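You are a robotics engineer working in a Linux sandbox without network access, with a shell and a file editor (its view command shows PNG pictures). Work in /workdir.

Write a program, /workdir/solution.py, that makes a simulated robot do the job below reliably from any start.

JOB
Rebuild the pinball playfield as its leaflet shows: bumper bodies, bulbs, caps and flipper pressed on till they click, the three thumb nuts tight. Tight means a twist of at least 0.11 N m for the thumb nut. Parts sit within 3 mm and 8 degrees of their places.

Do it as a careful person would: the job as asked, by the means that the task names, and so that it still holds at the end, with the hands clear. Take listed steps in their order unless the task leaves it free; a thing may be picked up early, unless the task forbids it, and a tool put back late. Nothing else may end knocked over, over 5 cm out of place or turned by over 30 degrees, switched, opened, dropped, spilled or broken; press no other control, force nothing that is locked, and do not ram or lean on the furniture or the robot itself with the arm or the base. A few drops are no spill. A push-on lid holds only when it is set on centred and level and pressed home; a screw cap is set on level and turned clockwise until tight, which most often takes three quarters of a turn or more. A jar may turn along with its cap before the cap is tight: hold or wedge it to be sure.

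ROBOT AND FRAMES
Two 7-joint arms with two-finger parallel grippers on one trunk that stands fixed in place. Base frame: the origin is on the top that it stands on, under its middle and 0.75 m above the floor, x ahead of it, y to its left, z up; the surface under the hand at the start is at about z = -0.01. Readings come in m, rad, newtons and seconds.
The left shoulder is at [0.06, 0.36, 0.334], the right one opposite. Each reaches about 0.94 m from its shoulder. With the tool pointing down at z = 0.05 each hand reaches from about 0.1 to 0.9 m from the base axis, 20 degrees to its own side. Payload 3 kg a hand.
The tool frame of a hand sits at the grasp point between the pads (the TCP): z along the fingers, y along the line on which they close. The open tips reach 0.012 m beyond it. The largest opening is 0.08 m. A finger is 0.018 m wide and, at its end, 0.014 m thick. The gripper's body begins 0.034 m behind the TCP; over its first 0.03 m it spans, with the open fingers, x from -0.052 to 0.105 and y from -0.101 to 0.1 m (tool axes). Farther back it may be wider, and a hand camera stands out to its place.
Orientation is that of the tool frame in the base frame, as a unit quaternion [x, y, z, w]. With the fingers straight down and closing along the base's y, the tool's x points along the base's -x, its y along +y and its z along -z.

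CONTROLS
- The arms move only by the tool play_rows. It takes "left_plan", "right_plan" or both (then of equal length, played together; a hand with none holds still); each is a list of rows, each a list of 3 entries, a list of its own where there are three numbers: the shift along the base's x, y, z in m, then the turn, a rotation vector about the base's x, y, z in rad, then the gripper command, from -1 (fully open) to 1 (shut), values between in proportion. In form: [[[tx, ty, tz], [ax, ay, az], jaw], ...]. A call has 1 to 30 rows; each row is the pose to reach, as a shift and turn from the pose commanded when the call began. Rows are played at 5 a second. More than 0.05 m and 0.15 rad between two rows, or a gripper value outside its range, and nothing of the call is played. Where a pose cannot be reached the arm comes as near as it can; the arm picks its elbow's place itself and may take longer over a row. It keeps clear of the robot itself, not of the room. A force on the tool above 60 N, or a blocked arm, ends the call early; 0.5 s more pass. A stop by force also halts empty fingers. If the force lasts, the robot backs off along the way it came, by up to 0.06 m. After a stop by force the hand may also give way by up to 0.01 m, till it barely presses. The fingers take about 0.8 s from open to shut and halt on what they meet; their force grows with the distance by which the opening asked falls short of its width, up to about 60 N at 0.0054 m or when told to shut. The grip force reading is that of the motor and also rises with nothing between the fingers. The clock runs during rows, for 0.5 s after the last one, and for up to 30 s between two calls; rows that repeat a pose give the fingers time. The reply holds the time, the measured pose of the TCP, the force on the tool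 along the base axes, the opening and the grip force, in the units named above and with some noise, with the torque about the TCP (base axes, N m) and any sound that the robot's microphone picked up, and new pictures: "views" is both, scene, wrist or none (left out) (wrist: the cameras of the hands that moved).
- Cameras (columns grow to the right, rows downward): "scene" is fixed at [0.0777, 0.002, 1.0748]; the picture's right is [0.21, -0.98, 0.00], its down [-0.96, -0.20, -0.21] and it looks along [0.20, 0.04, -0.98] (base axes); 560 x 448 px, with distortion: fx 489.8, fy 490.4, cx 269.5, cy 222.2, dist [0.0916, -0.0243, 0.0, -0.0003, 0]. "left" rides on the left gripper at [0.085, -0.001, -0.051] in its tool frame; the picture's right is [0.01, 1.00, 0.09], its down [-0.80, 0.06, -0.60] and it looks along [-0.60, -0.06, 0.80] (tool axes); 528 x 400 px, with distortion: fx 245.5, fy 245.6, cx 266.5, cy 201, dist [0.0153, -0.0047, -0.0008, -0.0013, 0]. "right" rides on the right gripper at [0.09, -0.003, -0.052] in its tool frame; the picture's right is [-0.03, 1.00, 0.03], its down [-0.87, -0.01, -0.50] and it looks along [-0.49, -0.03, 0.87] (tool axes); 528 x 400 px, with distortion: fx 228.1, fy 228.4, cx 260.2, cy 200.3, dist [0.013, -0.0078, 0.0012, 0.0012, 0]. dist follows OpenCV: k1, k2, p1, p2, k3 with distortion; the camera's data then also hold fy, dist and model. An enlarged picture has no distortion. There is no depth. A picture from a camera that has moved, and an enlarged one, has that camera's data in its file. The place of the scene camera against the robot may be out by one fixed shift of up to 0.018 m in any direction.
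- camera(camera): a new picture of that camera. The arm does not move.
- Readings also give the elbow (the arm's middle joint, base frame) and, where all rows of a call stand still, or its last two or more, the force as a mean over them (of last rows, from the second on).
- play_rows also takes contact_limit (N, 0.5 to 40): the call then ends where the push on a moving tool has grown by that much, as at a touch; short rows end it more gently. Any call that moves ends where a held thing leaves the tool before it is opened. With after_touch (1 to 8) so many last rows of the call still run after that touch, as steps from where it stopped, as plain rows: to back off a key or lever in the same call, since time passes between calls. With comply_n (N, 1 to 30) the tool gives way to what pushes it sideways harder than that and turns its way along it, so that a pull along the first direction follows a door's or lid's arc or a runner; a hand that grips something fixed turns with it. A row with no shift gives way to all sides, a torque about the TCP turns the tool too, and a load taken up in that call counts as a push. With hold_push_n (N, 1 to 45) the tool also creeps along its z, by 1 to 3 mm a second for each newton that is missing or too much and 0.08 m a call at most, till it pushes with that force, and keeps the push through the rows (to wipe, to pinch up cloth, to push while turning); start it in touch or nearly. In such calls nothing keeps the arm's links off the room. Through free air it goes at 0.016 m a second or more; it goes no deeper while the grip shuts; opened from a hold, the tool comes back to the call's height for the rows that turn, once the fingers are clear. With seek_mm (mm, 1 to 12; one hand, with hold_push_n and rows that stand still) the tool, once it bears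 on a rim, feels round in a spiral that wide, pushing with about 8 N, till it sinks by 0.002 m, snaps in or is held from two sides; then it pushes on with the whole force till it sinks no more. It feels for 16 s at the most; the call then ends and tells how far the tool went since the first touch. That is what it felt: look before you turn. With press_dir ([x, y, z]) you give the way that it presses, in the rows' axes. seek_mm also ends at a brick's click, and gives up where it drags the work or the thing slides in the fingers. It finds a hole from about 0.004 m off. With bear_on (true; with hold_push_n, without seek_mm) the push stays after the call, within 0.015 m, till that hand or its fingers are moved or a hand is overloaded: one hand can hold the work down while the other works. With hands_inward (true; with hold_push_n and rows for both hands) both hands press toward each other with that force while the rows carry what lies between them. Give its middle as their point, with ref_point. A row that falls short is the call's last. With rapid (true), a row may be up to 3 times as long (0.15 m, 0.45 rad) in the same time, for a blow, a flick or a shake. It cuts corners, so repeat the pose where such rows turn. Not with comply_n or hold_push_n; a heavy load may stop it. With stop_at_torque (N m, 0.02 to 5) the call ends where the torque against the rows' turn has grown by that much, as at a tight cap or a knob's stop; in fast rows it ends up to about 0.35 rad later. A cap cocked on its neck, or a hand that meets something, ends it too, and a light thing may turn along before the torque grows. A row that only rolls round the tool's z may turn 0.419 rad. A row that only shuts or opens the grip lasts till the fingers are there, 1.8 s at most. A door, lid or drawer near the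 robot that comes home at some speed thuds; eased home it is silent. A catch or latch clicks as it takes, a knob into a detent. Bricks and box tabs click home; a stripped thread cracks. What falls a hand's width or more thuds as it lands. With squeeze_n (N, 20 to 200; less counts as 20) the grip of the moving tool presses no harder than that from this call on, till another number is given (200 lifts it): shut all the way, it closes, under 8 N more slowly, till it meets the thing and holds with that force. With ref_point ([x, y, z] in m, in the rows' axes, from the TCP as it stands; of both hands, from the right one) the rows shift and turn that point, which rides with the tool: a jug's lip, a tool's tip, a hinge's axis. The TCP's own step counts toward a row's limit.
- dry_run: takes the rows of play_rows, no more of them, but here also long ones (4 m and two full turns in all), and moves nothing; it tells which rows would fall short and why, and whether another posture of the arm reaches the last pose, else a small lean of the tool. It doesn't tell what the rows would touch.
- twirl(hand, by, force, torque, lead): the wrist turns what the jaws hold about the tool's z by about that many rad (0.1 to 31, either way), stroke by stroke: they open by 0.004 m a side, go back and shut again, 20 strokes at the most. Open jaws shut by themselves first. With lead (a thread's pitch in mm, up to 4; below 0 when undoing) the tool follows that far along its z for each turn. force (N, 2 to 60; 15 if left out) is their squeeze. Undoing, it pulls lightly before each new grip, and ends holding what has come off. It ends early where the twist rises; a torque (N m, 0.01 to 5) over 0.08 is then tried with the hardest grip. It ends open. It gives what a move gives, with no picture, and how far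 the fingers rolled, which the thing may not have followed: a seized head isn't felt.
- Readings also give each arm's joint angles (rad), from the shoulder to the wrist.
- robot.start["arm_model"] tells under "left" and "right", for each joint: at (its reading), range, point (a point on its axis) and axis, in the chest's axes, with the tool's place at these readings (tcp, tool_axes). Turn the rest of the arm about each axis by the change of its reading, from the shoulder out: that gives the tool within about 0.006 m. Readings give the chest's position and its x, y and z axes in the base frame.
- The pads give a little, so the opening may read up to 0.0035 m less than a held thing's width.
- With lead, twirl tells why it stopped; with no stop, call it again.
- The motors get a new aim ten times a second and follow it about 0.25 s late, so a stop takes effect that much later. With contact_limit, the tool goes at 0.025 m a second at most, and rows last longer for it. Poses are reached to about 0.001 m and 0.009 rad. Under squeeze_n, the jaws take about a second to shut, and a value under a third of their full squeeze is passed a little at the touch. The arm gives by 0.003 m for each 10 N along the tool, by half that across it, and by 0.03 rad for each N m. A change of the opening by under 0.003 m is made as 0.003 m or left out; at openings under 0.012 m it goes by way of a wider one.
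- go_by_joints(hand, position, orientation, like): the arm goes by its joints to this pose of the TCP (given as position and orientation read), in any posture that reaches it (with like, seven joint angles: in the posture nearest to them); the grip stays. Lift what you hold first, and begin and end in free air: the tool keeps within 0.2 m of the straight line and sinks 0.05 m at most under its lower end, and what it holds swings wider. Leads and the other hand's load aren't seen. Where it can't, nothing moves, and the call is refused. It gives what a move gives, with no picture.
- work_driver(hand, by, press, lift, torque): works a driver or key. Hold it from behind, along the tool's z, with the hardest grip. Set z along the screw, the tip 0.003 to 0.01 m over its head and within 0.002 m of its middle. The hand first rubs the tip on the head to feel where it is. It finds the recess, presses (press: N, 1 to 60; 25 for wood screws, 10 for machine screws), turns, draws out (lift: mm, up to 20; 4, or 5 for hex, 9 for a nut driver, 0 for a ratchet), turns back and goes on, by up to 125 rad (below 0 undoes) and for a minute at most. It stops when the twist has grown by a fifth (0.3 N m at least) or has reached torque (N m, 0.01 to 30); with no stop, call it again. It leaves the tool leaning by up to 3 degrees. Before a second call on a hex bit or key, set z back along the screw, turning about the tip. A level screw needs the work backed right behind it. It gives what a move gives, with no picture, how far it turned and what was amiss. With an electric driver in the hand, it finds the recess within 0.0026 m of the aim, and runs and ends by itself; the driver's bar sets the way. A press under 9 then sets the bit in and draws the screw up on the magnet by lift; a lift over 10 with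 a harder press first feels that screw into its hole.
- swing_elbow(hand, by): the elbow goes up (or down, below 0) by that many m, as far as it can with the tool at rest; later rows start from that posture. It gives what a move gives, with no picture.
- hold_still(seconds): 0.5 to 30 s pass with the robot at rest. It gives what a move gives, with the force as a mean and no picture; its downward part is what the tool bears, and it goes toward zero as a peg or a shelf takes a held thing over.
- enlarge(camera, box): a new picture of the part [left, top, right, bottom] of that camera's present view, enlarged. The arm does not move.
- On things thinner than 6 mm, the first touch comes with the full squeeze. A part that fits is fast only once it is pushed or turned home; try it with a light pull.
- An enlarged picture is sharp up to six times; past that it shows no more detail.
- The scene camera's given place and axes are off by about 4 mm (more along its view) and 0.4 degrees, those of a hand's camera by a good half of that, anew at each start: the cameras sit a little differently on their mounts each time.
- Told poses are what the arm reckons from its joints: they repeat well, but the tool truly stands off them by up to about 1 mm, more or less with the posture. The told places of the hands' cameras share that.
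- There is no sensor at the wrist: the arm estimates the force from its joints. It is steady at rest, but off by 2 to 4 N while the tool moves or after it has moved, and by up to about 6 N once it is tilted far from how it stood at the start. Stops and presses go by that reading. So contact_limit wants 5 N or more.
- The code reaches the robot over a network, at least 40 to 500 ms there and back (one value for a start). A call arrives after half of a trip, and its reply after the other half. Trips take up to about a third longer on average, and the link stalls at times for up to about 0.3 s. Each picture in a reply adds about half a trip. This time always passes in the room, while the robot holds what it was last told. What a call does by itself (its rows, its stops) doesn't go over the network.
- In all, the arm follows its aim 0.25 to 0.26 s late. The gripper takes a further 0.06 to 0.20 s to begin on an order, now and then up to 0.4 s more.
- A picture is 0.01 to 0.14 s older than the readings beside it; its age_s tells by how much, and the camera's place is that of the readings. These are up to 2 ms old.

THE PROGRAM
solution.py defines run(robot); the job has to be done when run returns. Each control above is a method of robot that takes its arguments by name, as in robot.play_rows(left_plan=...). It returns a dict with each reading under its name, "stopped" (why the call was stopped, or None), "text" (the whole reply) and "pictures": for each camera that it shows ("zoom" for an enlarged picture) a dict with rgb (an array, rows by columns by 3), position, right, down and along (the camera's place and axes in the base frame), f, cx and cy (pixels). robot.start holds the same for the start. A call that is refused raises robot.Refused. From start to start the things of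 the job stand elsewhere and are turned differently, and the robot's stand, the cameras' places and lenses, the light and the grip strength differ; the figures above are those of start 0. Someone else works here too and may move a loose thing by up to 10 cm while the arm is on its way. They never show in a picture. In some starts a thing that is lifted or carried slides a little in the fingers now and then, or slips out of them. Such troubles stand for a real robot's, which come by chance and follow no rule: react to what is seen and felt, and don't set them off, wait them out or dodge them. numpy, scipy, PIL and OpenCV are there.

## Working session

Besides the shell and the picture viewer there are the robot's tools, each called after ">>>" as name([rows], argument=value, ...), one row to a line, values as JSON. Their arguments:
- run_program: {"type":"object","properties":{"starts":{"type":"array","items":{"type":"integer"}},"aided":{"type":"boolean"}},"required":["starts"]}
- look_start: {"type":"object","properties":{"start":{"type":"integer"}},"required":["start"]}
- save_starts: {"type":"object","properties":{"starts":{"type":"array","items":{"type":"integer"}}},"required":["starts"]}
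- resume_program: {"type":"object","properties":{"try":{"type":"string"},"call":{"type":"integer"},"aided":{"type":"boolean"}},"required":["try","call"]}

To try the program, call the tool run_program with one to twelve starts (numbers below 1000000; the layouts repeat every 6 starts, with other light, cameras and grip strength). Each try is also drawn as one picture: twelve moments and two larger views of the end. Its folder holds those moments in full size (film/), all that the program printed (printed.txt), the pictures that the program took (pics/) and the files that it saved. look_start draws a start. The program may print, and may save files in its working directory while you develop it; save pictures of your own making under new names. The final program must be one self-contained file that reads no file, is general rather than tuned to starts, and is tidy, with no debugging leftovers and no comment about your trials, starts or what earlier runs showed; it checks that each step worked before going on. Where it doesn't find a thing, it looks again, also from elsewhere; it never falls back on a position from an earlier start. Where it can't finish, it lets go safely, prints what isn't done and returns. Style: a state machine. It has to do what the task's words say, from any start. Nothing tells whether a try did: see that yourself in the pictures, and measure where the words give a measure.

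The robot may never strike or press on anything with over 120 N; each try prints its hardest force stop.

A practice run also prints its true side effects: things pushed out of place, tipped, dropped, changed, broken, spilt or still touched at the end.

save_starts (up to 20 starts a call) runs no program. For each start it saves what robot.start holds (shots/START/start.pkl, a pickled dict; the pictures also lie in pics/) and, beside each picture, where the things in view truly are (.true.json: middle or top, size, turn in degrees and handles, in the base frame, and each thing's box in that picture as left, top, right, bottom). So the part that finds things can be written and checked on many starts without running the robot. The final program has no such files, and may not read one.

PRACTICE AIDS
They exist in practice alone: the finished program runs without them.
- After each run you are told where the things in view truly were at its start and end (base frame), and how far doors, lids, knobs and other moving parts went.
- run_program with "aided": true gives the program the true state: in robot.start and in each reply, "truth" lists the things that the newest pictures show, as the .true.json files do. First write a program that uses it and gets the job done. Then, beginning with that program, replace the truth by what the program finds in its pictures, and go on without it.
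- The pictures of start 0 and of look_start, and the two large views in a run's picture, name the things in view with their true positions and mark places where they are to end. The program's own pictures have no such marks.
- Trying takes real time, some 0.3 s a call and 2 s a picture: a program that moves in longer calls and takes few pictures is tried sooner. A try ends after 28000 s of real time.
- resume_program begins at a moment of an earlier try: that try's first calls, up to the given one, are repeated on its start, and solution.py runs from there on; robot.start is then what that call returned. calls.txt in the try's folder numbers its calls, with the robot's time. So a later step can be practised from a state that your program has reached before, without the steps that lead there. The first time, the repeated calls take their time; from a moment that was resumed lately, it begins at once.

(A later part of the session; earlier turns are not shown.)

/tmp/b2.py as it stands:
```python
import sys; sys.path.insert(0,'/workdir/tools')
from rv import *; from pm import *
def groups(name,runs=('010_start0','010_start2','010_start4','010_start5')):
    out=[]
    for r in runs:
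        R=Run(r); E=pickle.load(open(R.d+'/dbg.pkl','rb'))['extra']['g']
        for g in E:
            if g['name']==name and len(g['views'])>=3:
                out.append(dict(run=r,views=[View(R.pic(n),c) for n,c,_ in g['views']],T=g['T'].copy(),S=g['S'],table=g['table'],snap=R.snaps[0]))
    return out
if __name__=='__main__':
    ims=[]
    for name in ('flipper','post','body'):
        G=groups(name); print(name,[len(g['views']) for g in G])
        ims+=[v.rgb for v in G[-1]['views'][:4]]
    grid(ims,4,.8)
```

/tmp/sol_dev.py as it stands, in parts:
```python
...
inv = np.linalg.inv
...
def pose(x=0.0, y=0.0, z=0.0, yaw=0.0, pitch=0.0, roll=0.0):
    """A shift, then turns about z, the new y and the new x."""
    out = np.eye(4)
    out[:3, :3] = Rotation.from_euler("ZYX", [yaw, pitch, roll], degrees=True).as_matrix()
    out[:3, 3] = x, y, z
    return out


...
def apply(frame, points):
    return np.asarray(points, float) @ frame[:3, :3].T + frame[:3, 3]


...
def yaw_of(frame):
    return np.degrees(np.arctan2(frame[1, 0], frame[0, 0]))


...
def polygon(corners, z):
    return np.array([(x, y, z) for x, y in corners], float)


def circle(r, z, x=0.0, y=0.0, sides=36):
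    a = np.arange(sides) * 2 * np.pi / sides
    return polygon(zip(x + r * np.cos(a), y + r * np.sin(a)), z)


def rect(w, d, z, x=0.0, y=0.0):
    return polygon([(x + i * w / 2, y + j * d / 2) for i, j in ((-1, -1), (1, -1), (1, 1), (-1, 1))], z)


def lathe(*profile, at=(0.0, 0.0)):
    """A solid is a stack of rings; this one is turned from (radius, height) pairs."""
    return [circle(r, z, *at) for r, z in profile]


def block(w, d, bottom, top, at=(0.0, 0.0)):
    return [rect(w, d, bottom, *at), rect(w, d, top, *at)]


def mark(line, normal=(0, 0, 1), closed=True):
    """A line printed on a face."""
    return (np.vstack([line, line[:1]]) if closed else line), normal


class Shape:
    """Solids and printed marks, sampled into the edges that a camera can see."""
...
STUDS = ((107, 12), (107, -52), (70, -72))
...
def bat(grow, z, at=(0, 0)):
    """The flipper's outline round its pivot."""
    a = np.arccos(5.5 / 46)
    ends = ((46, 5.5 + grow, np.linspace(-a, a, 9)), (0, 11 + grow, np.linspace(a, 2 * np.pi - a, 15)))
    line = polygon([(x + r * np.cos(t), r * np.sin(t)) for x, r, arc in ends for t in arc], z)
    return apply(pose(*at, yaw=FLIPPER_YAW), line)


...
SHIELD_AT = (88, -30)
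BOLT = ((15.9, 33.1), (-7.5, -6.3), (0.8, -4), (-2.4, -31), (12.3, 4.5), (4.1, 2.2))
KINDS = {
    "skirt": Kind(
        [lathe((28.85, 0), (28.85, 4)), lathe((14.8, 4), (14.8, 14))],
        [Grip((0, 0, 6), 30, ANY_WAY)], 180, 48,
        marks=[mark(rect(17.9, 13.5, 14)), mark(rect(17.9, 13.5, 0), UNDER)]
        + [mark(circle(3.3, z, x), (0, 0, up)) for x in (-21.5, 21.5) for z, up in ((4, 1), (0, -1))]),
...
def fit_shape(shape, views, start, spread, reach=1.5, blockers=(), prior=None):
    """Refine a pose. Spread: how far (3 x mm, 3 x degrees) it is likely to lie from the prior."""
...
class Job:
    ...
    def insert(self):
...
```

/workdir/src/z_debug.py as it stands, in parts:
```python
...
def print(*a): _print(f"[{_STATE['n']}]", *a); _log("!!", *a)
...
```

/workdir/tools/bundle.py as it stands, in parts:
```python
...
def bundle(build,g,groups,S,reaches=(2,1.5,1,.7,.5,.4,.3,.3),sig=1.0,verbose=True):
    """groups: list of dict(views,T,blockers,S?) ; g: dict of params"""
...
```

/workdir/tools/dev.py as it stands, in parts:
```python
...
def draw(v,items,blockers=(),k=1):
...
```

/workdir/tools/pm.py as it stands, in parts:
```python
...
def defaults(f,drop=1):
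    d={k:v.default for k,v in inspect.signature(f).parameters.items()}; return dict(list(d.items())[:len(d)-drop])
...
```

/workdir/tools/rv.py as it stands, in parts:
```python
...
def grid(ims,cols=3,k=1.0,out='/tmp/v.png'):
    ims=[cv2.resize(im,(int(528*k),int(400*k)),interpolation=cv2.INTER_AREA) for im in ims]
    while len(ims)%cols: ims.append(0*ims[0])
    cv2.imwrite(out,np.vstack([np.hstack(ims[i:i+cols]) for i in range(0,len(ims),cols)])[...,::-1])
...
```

View /tmp/v.png

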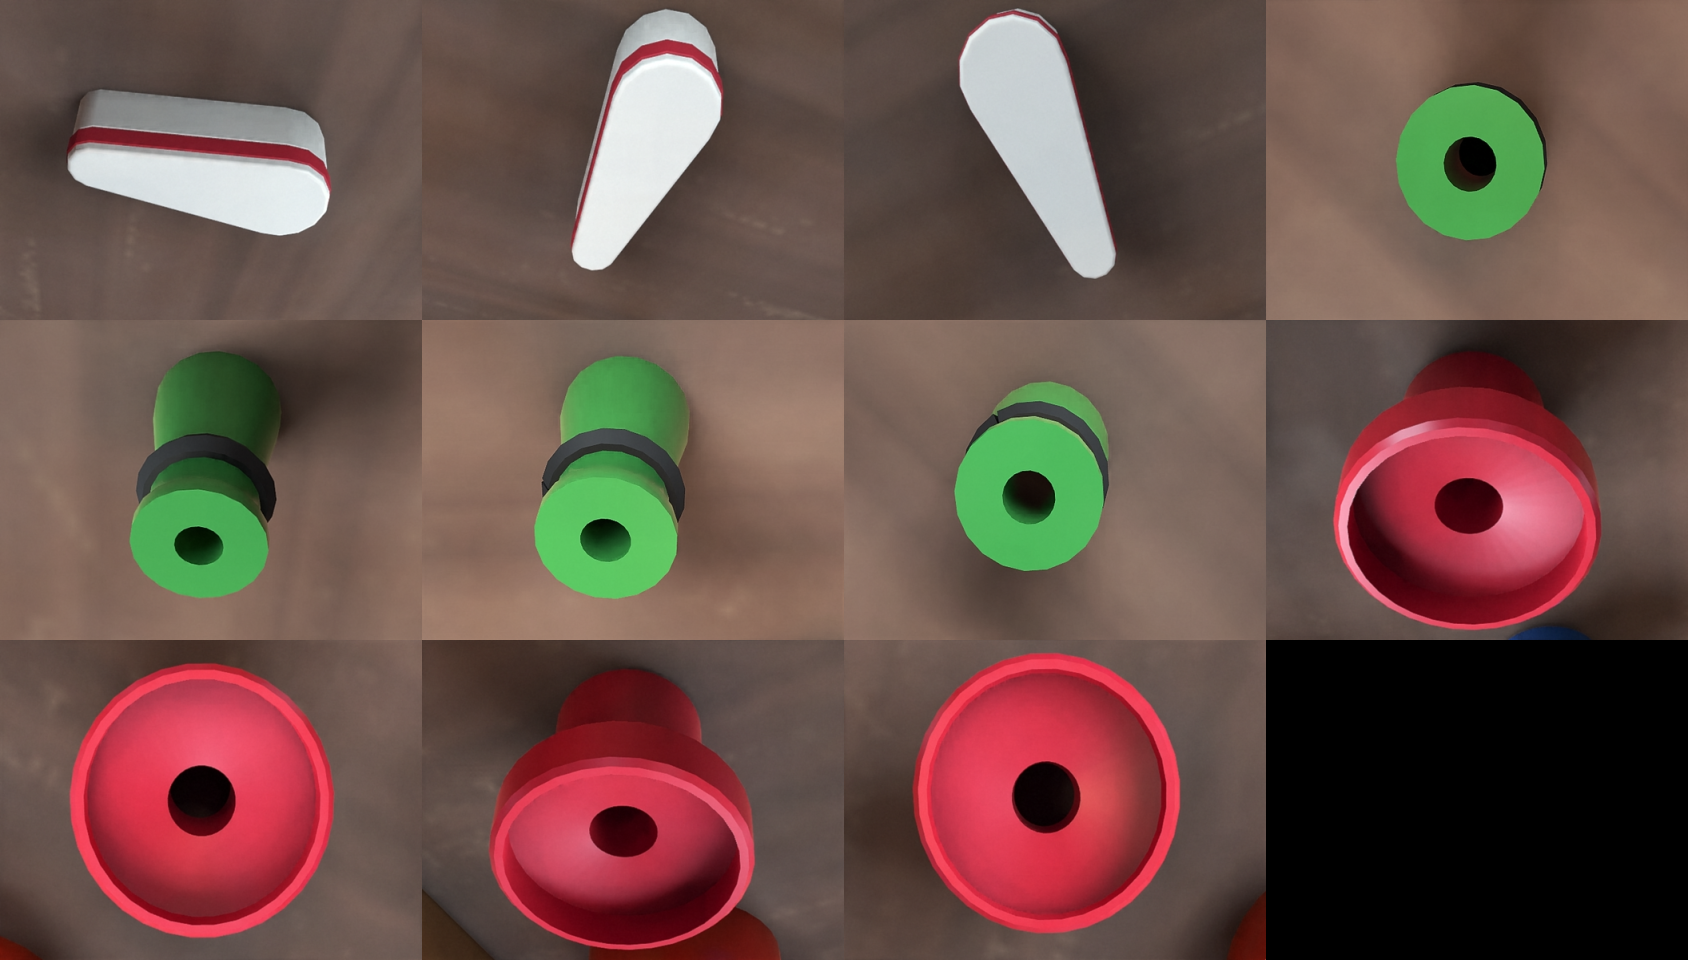

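```bash
cd /workdir && cat > /tmp/b3.py <<'EOF'
import sys; sys.path.insert(0,'/tmp')
from b2 import *
def post(rb=7.9,h1=6,wr=6,b0=14.3,bm=16,b1=17.7,br=8.4,bt=7,ur=6,h2=23.5,H=26,hole=2.8,R=7.9):
    return [lathe((rb,0),(rb,h1),(wr,b0),(bt,b0),(br,bm),(bt,b1),(ur,b1),(R,h2),(R,H))],[mark(circle(hole,H))]
def body(nr=14.65,nh=21.7,sh=29,R=23.4,c=.6,cz=1.5,ri=20.9,fh=32,br=6.26,bh=30,H=39):
    return [lathe((nr,0),(nr,nh)),lathe((nr,nh),(R,sh),(R,H-cz),(R-c,H),(ri,H),(ri,fh),(br,bh))],[mark(circle(br,bh))]
def flipper(r0=11,r1=5.5,H=20,c=1,b0=11.5,b1=16.5,bw=.5,l=46):
    return [[bat(r0+d,r1+d,l,z) for d,z in((0,0),(0,b0),(bw,b0),(bw,b1),(0,b1),(0,H-c),(-c,H))]],[]
def skirt(h=4,hr=14.8,H=14,w=17.9,d=13.5,hole=3.3,hx=21.5,R=28.85):
    return [lathe((R,0),(R,h)),lathe((hr,h),(hr,H))],[mark(rect(w,d,H))]+[mark(circle(hole,h,x)) for x in(-hx,hx)]
def cap(h1=17.9,r2=25.4,H=23,wr=22.15,yr=6,R=27.9):
    return [lathe((R,0),(R,h1),(r2,H))],[mark(circle(wr,H)),mark(circle(yr,H))]
def nut(h1=11,tr=6.85,H=13,hole=2.65,c=1.4,R=8.7):
    return [lathe((R-c,0),(R,c),(R,h1),(tr,H))],[mark(circle(hole,H))]
ims=[]
for name in sys.argv[1:]:
    f=globals()[name]; G=groups(name)
    for g in G:
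        sh=Shape(*f(),g['S']); T=pose(*g['T'][:2,3],g['table'],yaw_of(g['T']))
        g['T']=fit_shape(sh,g['views'],T,(3,3,.01,.01,.01,3),3).pose; g['stiff']=[.1,.1,1e5,1e9,1e9,30]
    p=bundle(f,defaults(f,0),G,1,reaches=(1.5,1,1,.7,.5,.4,.3,.3),sig=1)
    print([six(g['T'])[:3].round(1).tolist() for g in G])
    for g in G[0],G[-1]: ims+=[draw(v,[(Shape(*f(**p),g['S']),g['T'])]) for v in g['views'][:3:2]]
grid(ims,4,.9)
EOF
python3 /tmp/b3.py flipper post body
```

```text
support 0.73 med 1.24 {'r0': 11.49, 'r1': 5.89, 'H': 21.49, 'c': 0.02, 'b0': 14.24, 'b1': 14.24, 'bw': 0.21, 'l': 45.42}
[[278.6, -155.6, -10.0], [379.9, -244.8, -1.8], [264.5, -242.4, -8.7], [318.1, -348.9, -9.8]]
support 0.73 med 1.11 {'rb': 7.96, 'h1': 3.27, 'wr': 6.09, 'b0': 14.53, 'bm': 16.71, 'b1': 18.63, 'br': 8.32, 'bt': 6.63, 'ur': 6.61, 'h2': 24.72, 'H': 25.98, 'hole': 2.81, 'R': 8.0}
[[249.4, 134.1, -9.9], [183.7, 76.2, -1.8], [234.5, 283.6, -8.7], [230.5, 183.5, -9.7]]
support 0.69 med 1.33 {'nr': 14.54, 'nh': 21.7, 'sh': 29.14, 'R': 23.98, 'c': 1.0, 'cz': 1.08, 'ri': 21.41, 'fh': 31.18, 'br': 6.42, 'bh': 29.18, 'H': 38.96}
[[442.1, 297.5, -9.9], [451.0, 198.2, -10.0], [354.8, 270.1, -1.8], [429.6, 359.5, -8.7], [414.6, 236.4, -8.6], [449.0, 315.3, -9.7], [444.9, 229.6, -9.8]]
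```

View /tmp/v.png

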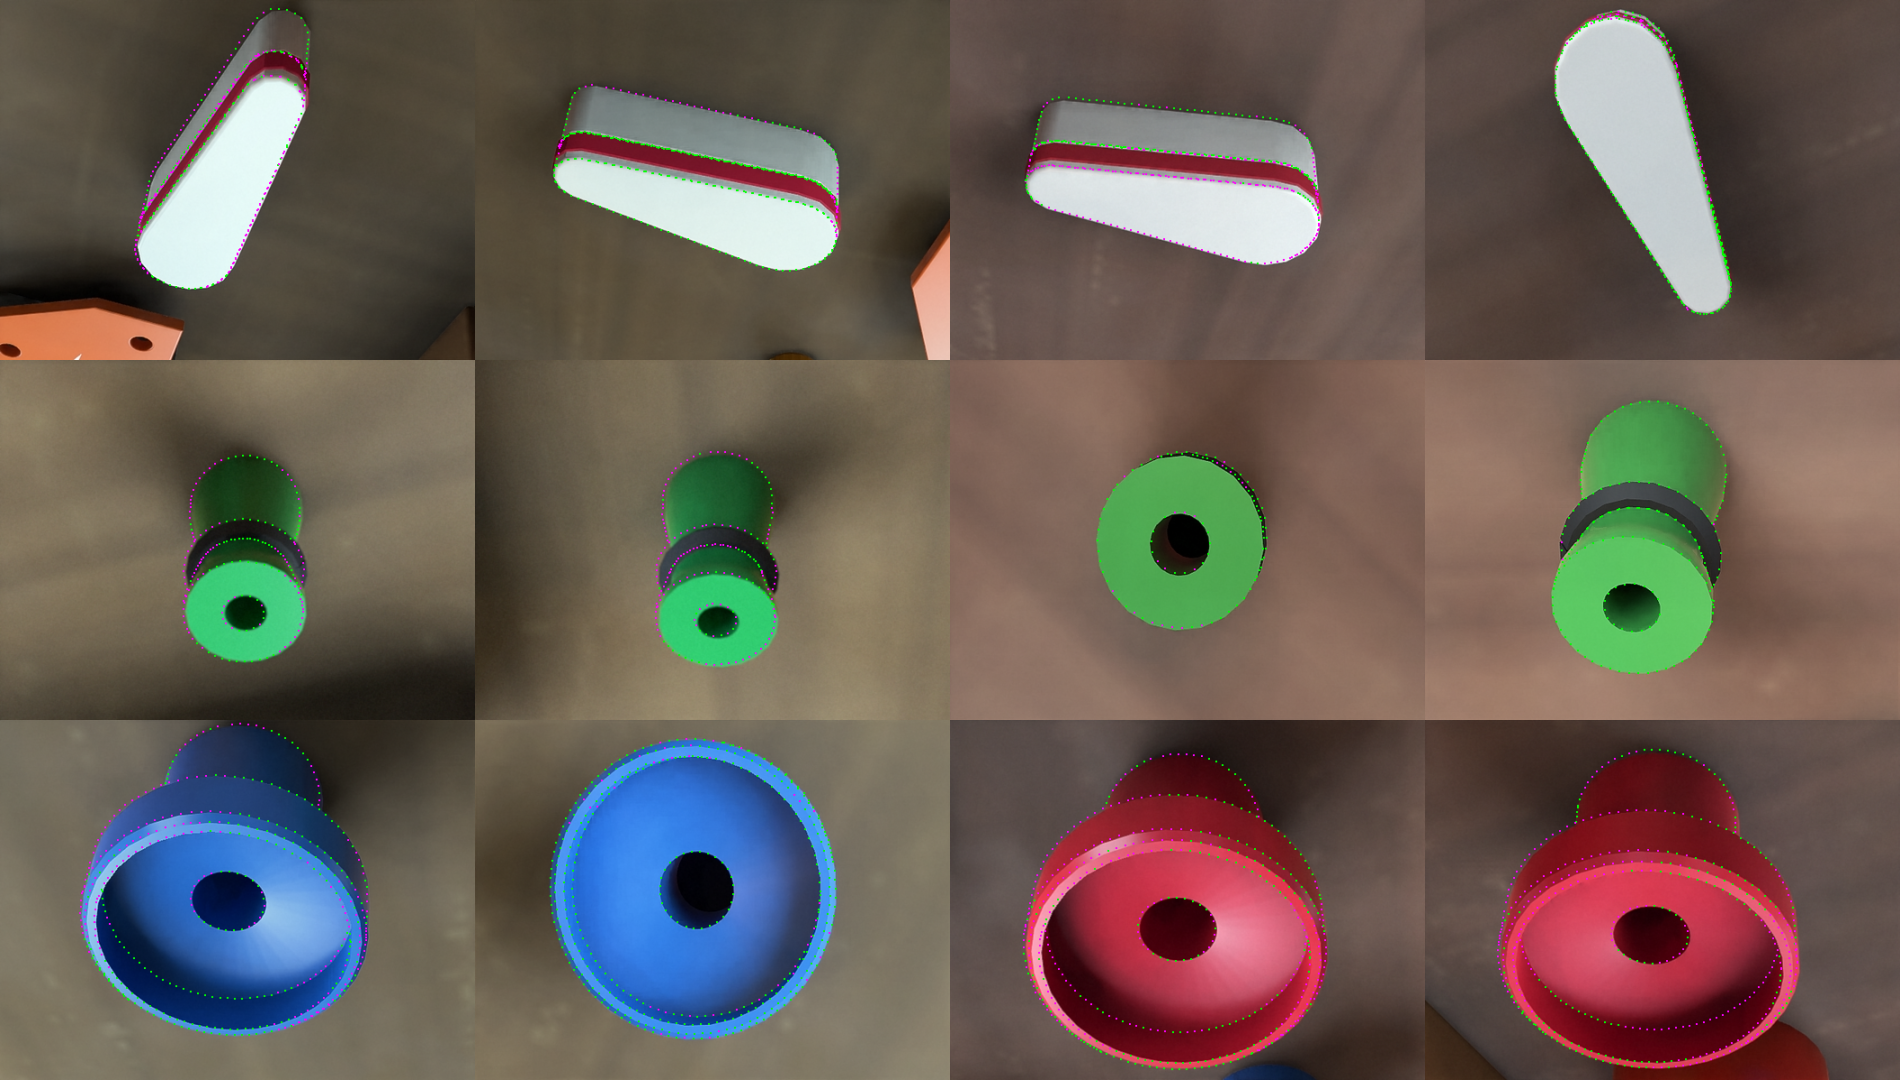

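```bash
cd /workdir && cat > /tmp/b4.py <<'EOF'
import sys; sys.path.insert(0,'/tmp')
from b2 import *
def post(rb=7.96,h1=3.2,wr=6.1,b0=14.5,bm=16.7,b1=18.6,br=8.35,bt=6.6,h2=24.7,H=26,hole=2.8,R=8):
    return [lathe((rb,0),(rb,h1),(wr,b0),(br,bm),(bt,b1),(R,h2),(R,H))],[mark(circle(hole,H))]
def body(nr=14.54,nh=21.7,sh=29.1,R=24,c=1,cz=1.1,ri=21.4,fh=31.2,br=6.42,bh=29.2,H=39):
    return [lathe((nr,0),(nr,nh)),lathe((nr,nh),(R,sh),(R,H-cz),(R-c,H),(ri,H),(ri,fh),(br,bh))],[mark(circle(br,bh))]
def flipper(r0=11,r1=5.5,H=22,c=.8,b0=14.3,b1=19,bw=.6,l=46):
    return [[bat(r0+d,r1+d,l,z) for d,z in((0,0),(0,b0),(bw,b0),(bw,b1),(0,b1),(0,H-c),(-c,H))]],[]
def skirt(h=4,hr=14.8,H=14,w=17.9,d=13.5,hole=3.3,hx=21.5,R=28.85):
    return [lathe((R,0),(R,h)),lathe((hr,h),(hr,H))],[mark(rect(w,d,H))]+[mark(circle(hole,h,x)) for x in(-hx,hx)]
def cap(h1=17.9,r2=25.4,H=23,wr=22.15,yr=6,R=27.9):
    return [lathe((R,0),(R,h1),(r2,H))],[mark(circle(wr,H)),mark(circle(yr,H))]
def nut(h1=11,tr=6.85,H=13,hole=2.65,c=1.4,R=8.7):
    return [lathe((R-c,0),(R,c),(R,h1),(tr,H))],[mark(circle(hole,H))]
def ring(ri=16.5,H=9,c=1.3,cz=1.4,c2=1.5,hi=4.2,R=27.9):
    return [lathe((ri,0),(R-c2,0),(R,c2),(R,H-cz),(R-c,H),(ri,hi),(ri,0.1))],[]
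def bulb(h1=11.6,r2=4.5,h2=15.1,r3=2.8,h3=16.9,H=18,R=5.9):
    return [lathe((R,0),(R,h1),(r2,h2),(r3,h3),(.5,H))],[]
def target(D=9.7,H=31.5,bz=15.3,r1=12.07,r2=8.54,r3=4.6,W=28):
    F=pose(0,-D/2,bz,0,0,90)
    return [block(W,D,0,H)],[mark(apply(F,circle(r,0)),(0,-1,0)) for r in(r1,r2,r3)]
def shield(x0=-28,y0=-53,x1=-2.7,x2=29,y2=-34,y3=53,x4=10,y5=-20.1,hr=3.16,t=4):
    P=[(x0,y0),(x1,y0),(x2,y2),(x2,y3),(x4,y3),(x0,y5)]
    return [[polygon(P,0),polygon(P,t)]],[mark(circle(hr,t,*np.subtract(c,SHIELD_AT))) for c in STUDS]+[mark(polygon(BOLT,t))]
ims=[]
for name in sys.argv[1:]:
    f=globals()[name]; G=groups(name); V=[]; free=name in('ring','bulb','target','shield')
    for g in G:
        sh=Shape(*f(),g['S']); T=g['T'] if free else pose(*g['T'][:2,3],g['table'],yaw_of(g['T']))
        g['T']=fit_shape(sh,g['views'],T,(3,3,3,3,3,3) if free else (3,3,.01,.01,.01,3),3).pose
        V+=[dict(views=[v],T=g['T'].copy(),S=g['S'],stiff=[1,1,1e3,1e9,1e9,3000]) for v in g['views']]
    print(name,end=' '); p=bundle(f,defaults(f,0),V,1,reaches=(1,1,.7,.5,.4,.3,.3),sig=.5)
    if free:
        for g in G: print('   ',six(inv(g['snap']['board'])@g['T'])/np.r_[[g['S']]*3,1,1,1]+(0,0,40,0,0,0))
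    for g in V[0],V[-1]: ims+=[draw(v,[(Shape(*f(**p),g['S']),g['T'])]) for v in g['views']]
grid(ims,5,.75)
EOF
python3 /tmp/b4.py flipper post body skirt cap nut ring bulb target shield
```

```text
flipper support 0.87 med 0.64 {'r0': 11.49, 'r1': 5.83, 'H': 21.06, 'c': -0.0, 'b0': 13.68, 'b1': 19.05, 'bw': -0.02, 'l': 45.83}
post support 0.96 med 0.36 {'rb': 7.97, 'h1': 3.12, 'wr': 6.39, 'b0': 13.83, 'bm': 16.87, 'b1': 18.47, 'br': 8.36, 'bt': 6.56, 'h2': 24.18, 'H': 25.93, 'hole': 2.81, 'R': 7.99}
body support 0.95 med 0.38 {'nr': 15.01, 'nh': 21.7, 'sh': 28.32, 'R': 24.11, 'c': 1.01, 'cz': 1.04, 'ri': 21.53, 'fh': 30.38, 'br': 6.46, 'bh': 28.36, 'H': 38.2}
skirt support 0.92 med 0.70 {'h': 3.32, 'hr': 14.83, 'H': 13.38, 'w': 17.78, 'd': 13.15, 'hole': 3.22, 'hx': 21.58, 'R': 28.91}
cap support 0.98 med 0.40 {'h1': 17.86, 'r2': 25.51, 'H': 23.11, 'wr': 22.25, 'yr': 6.02, 'R': 28.02}
nut support 0.60 med 0.96 {'h1': 11.06, 'tr': 6.84, 'H': 13.12, 'hole': 2.76, 'c': 1.64, 'R': 8.84}
ring support 0.84 med 0.64 {'ri': 16.45, 'H': 8.44, 'c': 1.53, 'cz': 0.48, 'c2': 1.44, 'hi': 3.98, 'R': 28.02}
    [221.57 143.    55.95   3.9   -0.5   -0.33]
    [198.3  137.18  55.89   1.18  -0.19  -0.15]
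    [210.78 140.15  55.49   0.23   0.12  -0.1 ]
bulb support 0.94 med 0.34 {'h1': 11.15, 'r2': 4.51, 'h2': 14.69, 'r3': 2.47, 'h3': 16.53, 'H': 18.08, 'R': 6.01}
    [196.76  67.93  18.55  -0.83  -0.16  -1.02]
    [173.21  62.28  18.2   -9.64  -0.23  -0.13]
    [186.04  65.33  18.23  -8.35  -0.25   0.  ]
    [167.19  60.96  18.52  -1.6    0.04   0.2 ]
target support 0.76 med 0.74 {'D': 9.81, 'H': 30.49, 'bz': 15.03, 'r1': 11.93, 'r2': 8.51, 'r3': 4.54, 'W': 27.45}
    [311.72  68.38  19.4    1.19  -1.22   1.3 ]
    [ 288.36   62.46   18.38 -179.44    0.01   -0.36]
    [ 301.33   65.05   18.62 -179.14    1.22    0.43]
    [282.01  61.28  18.06   0.74  -0.21  -0.01]
shield support 0.70 med 0.46 {'x0': -28.1, 'y0': -52.87, 'x1': -2.83, 'x2': 28.9, 'y2': -33.93, 'y3': 53.04, 'x4': 9.91, 'y5': -19.93, 'hr': 3.18, 't': 3.69}
    [236.68 -18.95   9.75   0.     0.02   0.32]
    [ 120.08    3.86    7.92 -148.54  -27.48  -17.89]
    [225.87 -21.68   9.7   -0.13   0.23  -0.08]
    [205.33 -61.07   9.45   4.93  -0.91  10.03]
```

View /tmp/v.png

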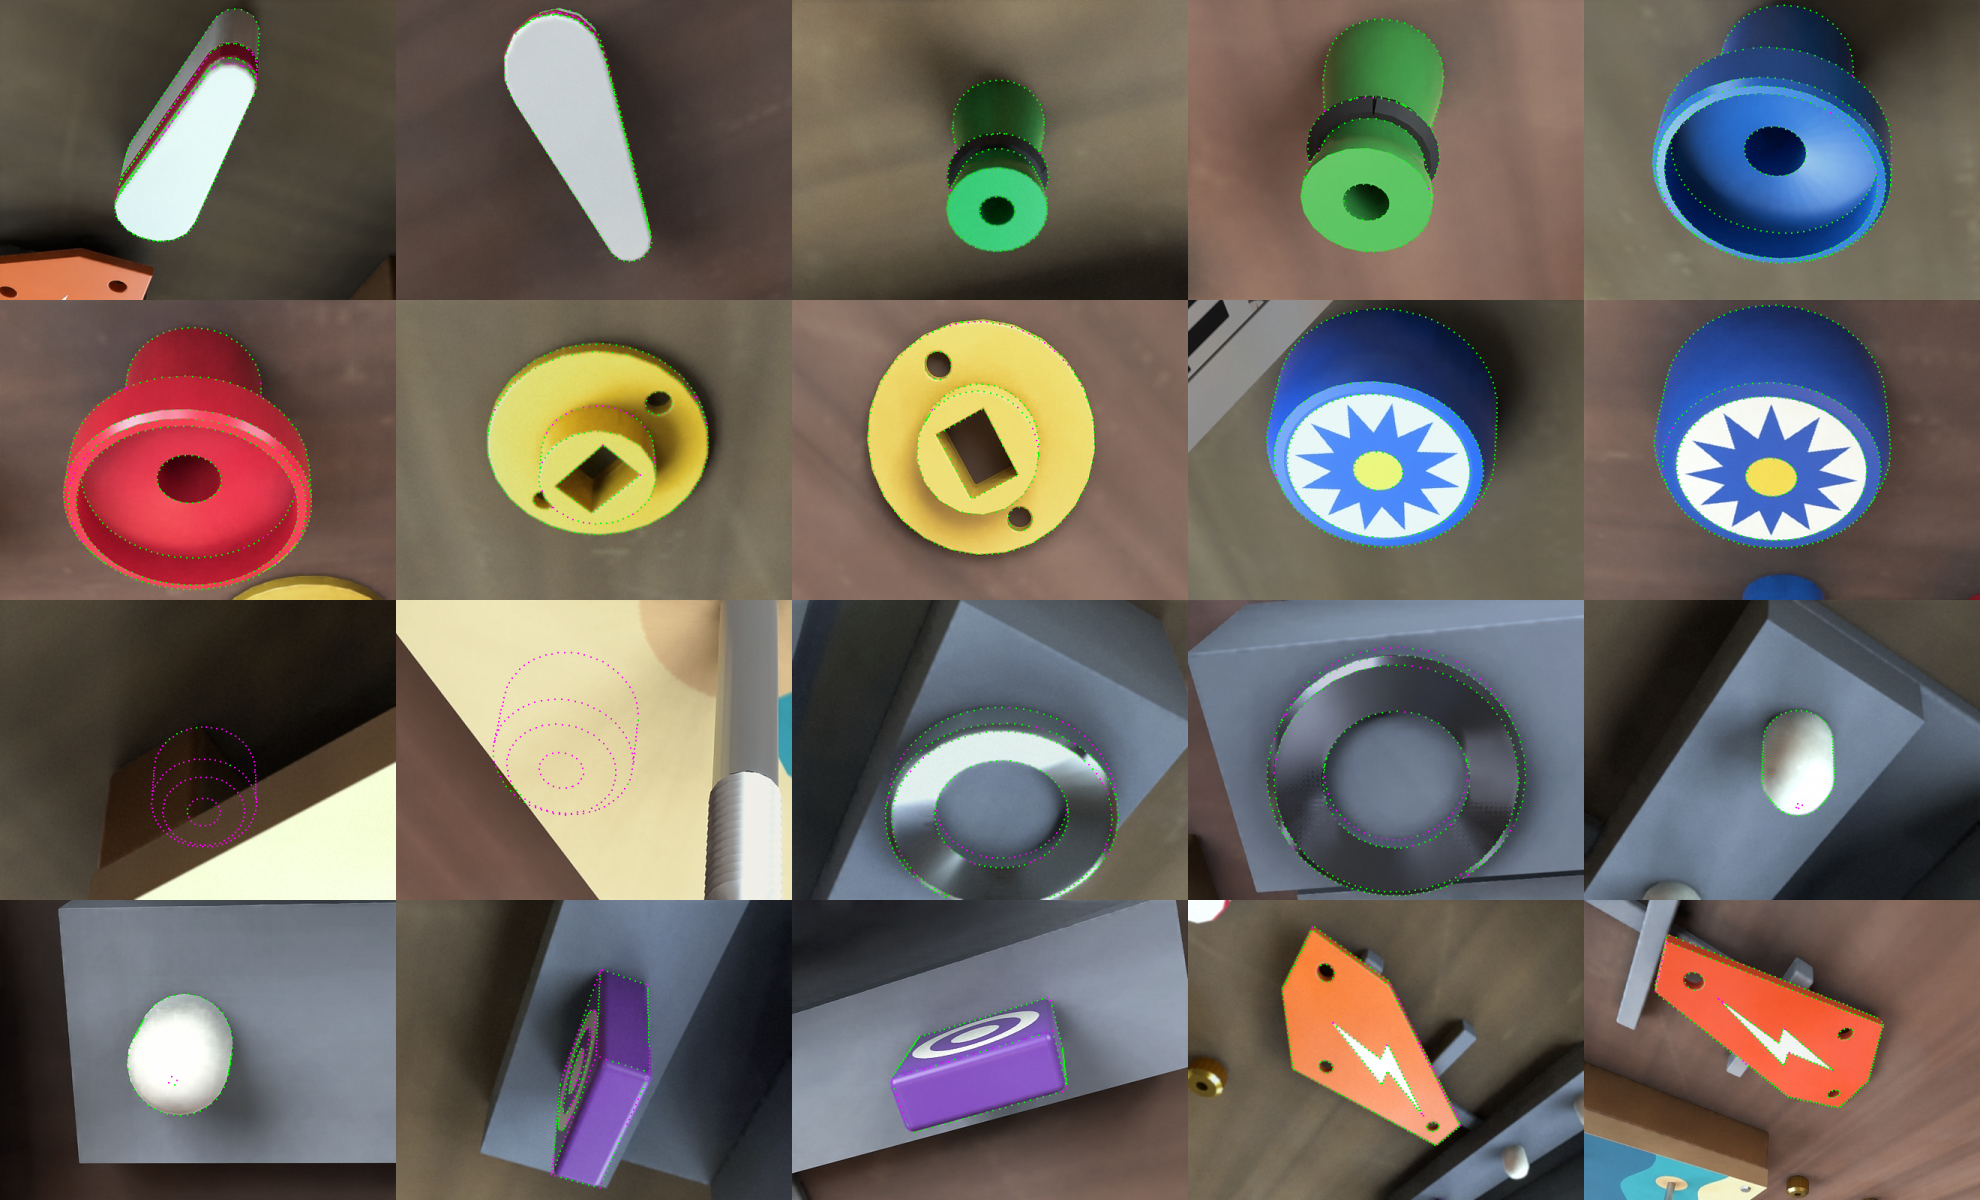

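```bash
cd /workdir && cat > /tmp/b5.py <<'EOF'
import sys; sys.path.insert(0,'/tmp')
from b2 import *
def tray(W=170,d1=60,y1=75,h1=56,d2=32,h2=18,W3=170,h3=6,bw=60,bd=8,bh=10,bx=-30,by=-66,bw2=50,bx2=-30,by2=-116,sw=8,sh=4,sx=-22):
    return [block(W,d1,0,h1,(0,y1)),block(W,d2,0,h2),block(W3,40,0,h3,(0,30)),block(bw,bd,0,bh,(bx,by)),block(bw2,bd,0,bh,(bx2,by2)),block(sw,100,0,sh,(sx,-64))],[]
G=groups('tray'); ims=[]
for g in G:
    g['blockers']=[(Shape(KINDS[n].solids,(),g['S']),T) for n,T,_,_ in g['snap']['things'] if n in KINDS]
    g['T']=fit_shape(Shape(*tray(),g['S']),g['views'],g['T'],(3,3,.01,.01,.01,3),3,g['blockers']).pose; g['stiff']=[.1,.1,1e5,1e9,1e9,30]
p=bundle(tray,defaults(tray,0),G,1,reaches=(4,3,3,2,1.5,1,1),sig=3)
for g in G: 
    print(six(inv(g['snap']['board'])@g['T']),[(n,(apply(inv(g['T']),T[:3,3])/g['S']).round(1).tolist()) for n,T,_,_ in g['snap']['things'] if n in('ring','bulb','target','shield')])
for g in G[1],G[3]: ims+=[draw(v,[(Shape(*tray(**p),g['S']),g['T'])],g['blockers']) for v in g['views'][:6]][:4]
ims+=[v.rgb for v in groups('target')[1]['views'][::2]]
grid(ims,4,.95)
EOF
python3 /tmp/b5.py; grep -n shield runs/010_start2/log.txt runs/009_start[125]/log.txt| cut -c1-130
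```

```text
support 0.81 med 0.60 {'W': 169.83, 'd1': 59.67, 'y1': 74.96, 'h1': 55.75, 'd2': 32.1, 'h2': 17.92, 'W3': 169.79, 'h3': 5.3, 'bw': 59.05, 'bd': 7.55, 'bh': 9.38, 'bx': -30.13, 'by': -64.82, 'bw2': 59.27, 'bx2': -30.02, 'by2': -114.99, 'sw': 7.49, 'sh': 3.44, 'sx': -18.05}
[254.74  65.06 -38.23  -0.01   0.    -0.  ] [('ring', [-43.9, 73.8, 56.5]), ('ring', [45.8, 73.7, 56.8]), ('bulb', [-68.5, -0.9, 20.1]), ('bulb', [-23.8, -0.9, 19.4]), ('target', [45.8, -0.4, 17.7]), ('shield', [-30.0, -87.6, 7.9])]
[254.72  65.29 -41.9    0.02  -0.    -0.  ] [('ring', [-44.2, 74.3, 56.7]), ('ring', [45.5, 74.4, 56.3]), ('bulb', [-68.8, -0.3, 20.3]), ('bulb', [-24.2, -0.4, 19.5]), ('target', [45.7, -0.5, 18.6]), ('shield', [-121.8, -60.7, 9.9])]
[255.04  64.97 -39.91   0.02  -0.01  -0.01] [('ring', [-44.9, 74.6, 56.6]), ('ring', [45.0, 74.6, 55.6]), ('bulb', [-69.5, -0.1, 20.3]), ('bulb', [-24.8, -0.3, 19.4]), ('target', [45.3, -0.6, 18.3]), ('shield', [-30.1, -87.5, 8.3])]
[254.89  66.03 -42.99   0.02  -0.     0.  ] [('ring', [-44.6, 75.4, 59.2]), ('ring', [44.9, 75.5, 59.0]), ('bulb', [-69.2, 0.7, 20.4]), ('bulb', [-24.7, 0.6, 19.4]), ('target', [44.4, 1.1, 17.5]), ('shield', [-31.9, -122.4, 8.8])]
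runs/010_start2/log.txt:75:    fit#22 shield 0.03 [432.44 -33.88   3.69 125.18   0.13  -0.31] d [ 0.47  0.32  0.21  0.07 -0.33  0.
runs/010_start2/log.txt:77:    fit#23 shield 0.81 [379.67 -60.22   8.57 129.94 -19.43 -10.4 ] d [-1.47 -1.16 -0.12 21.44  4.68 -2.
runs/009_start1/log.txt:75:    fit#21 shield 0.89 [ 313.7  -134.82   -0.78 -101.92   -9.83    1.99] d [  3.96  -2.83   5.68 -10.02
runs/009_start2/log.txt:77:    fit#23 shield 0.76 [415.15 -53.6    8.56 129.97 -19.58  -9.8 ] d [ 0.28 -1.14 -0.13 21.17  5.23 -2.
runs/009_start5/log.txt:159:    fit#46 shield 0.90 [ 302.44 -201.7    -1.82  -89.35   -1.01    9.45] d [-0.39  0.75  2.75 -1.3  -9
```

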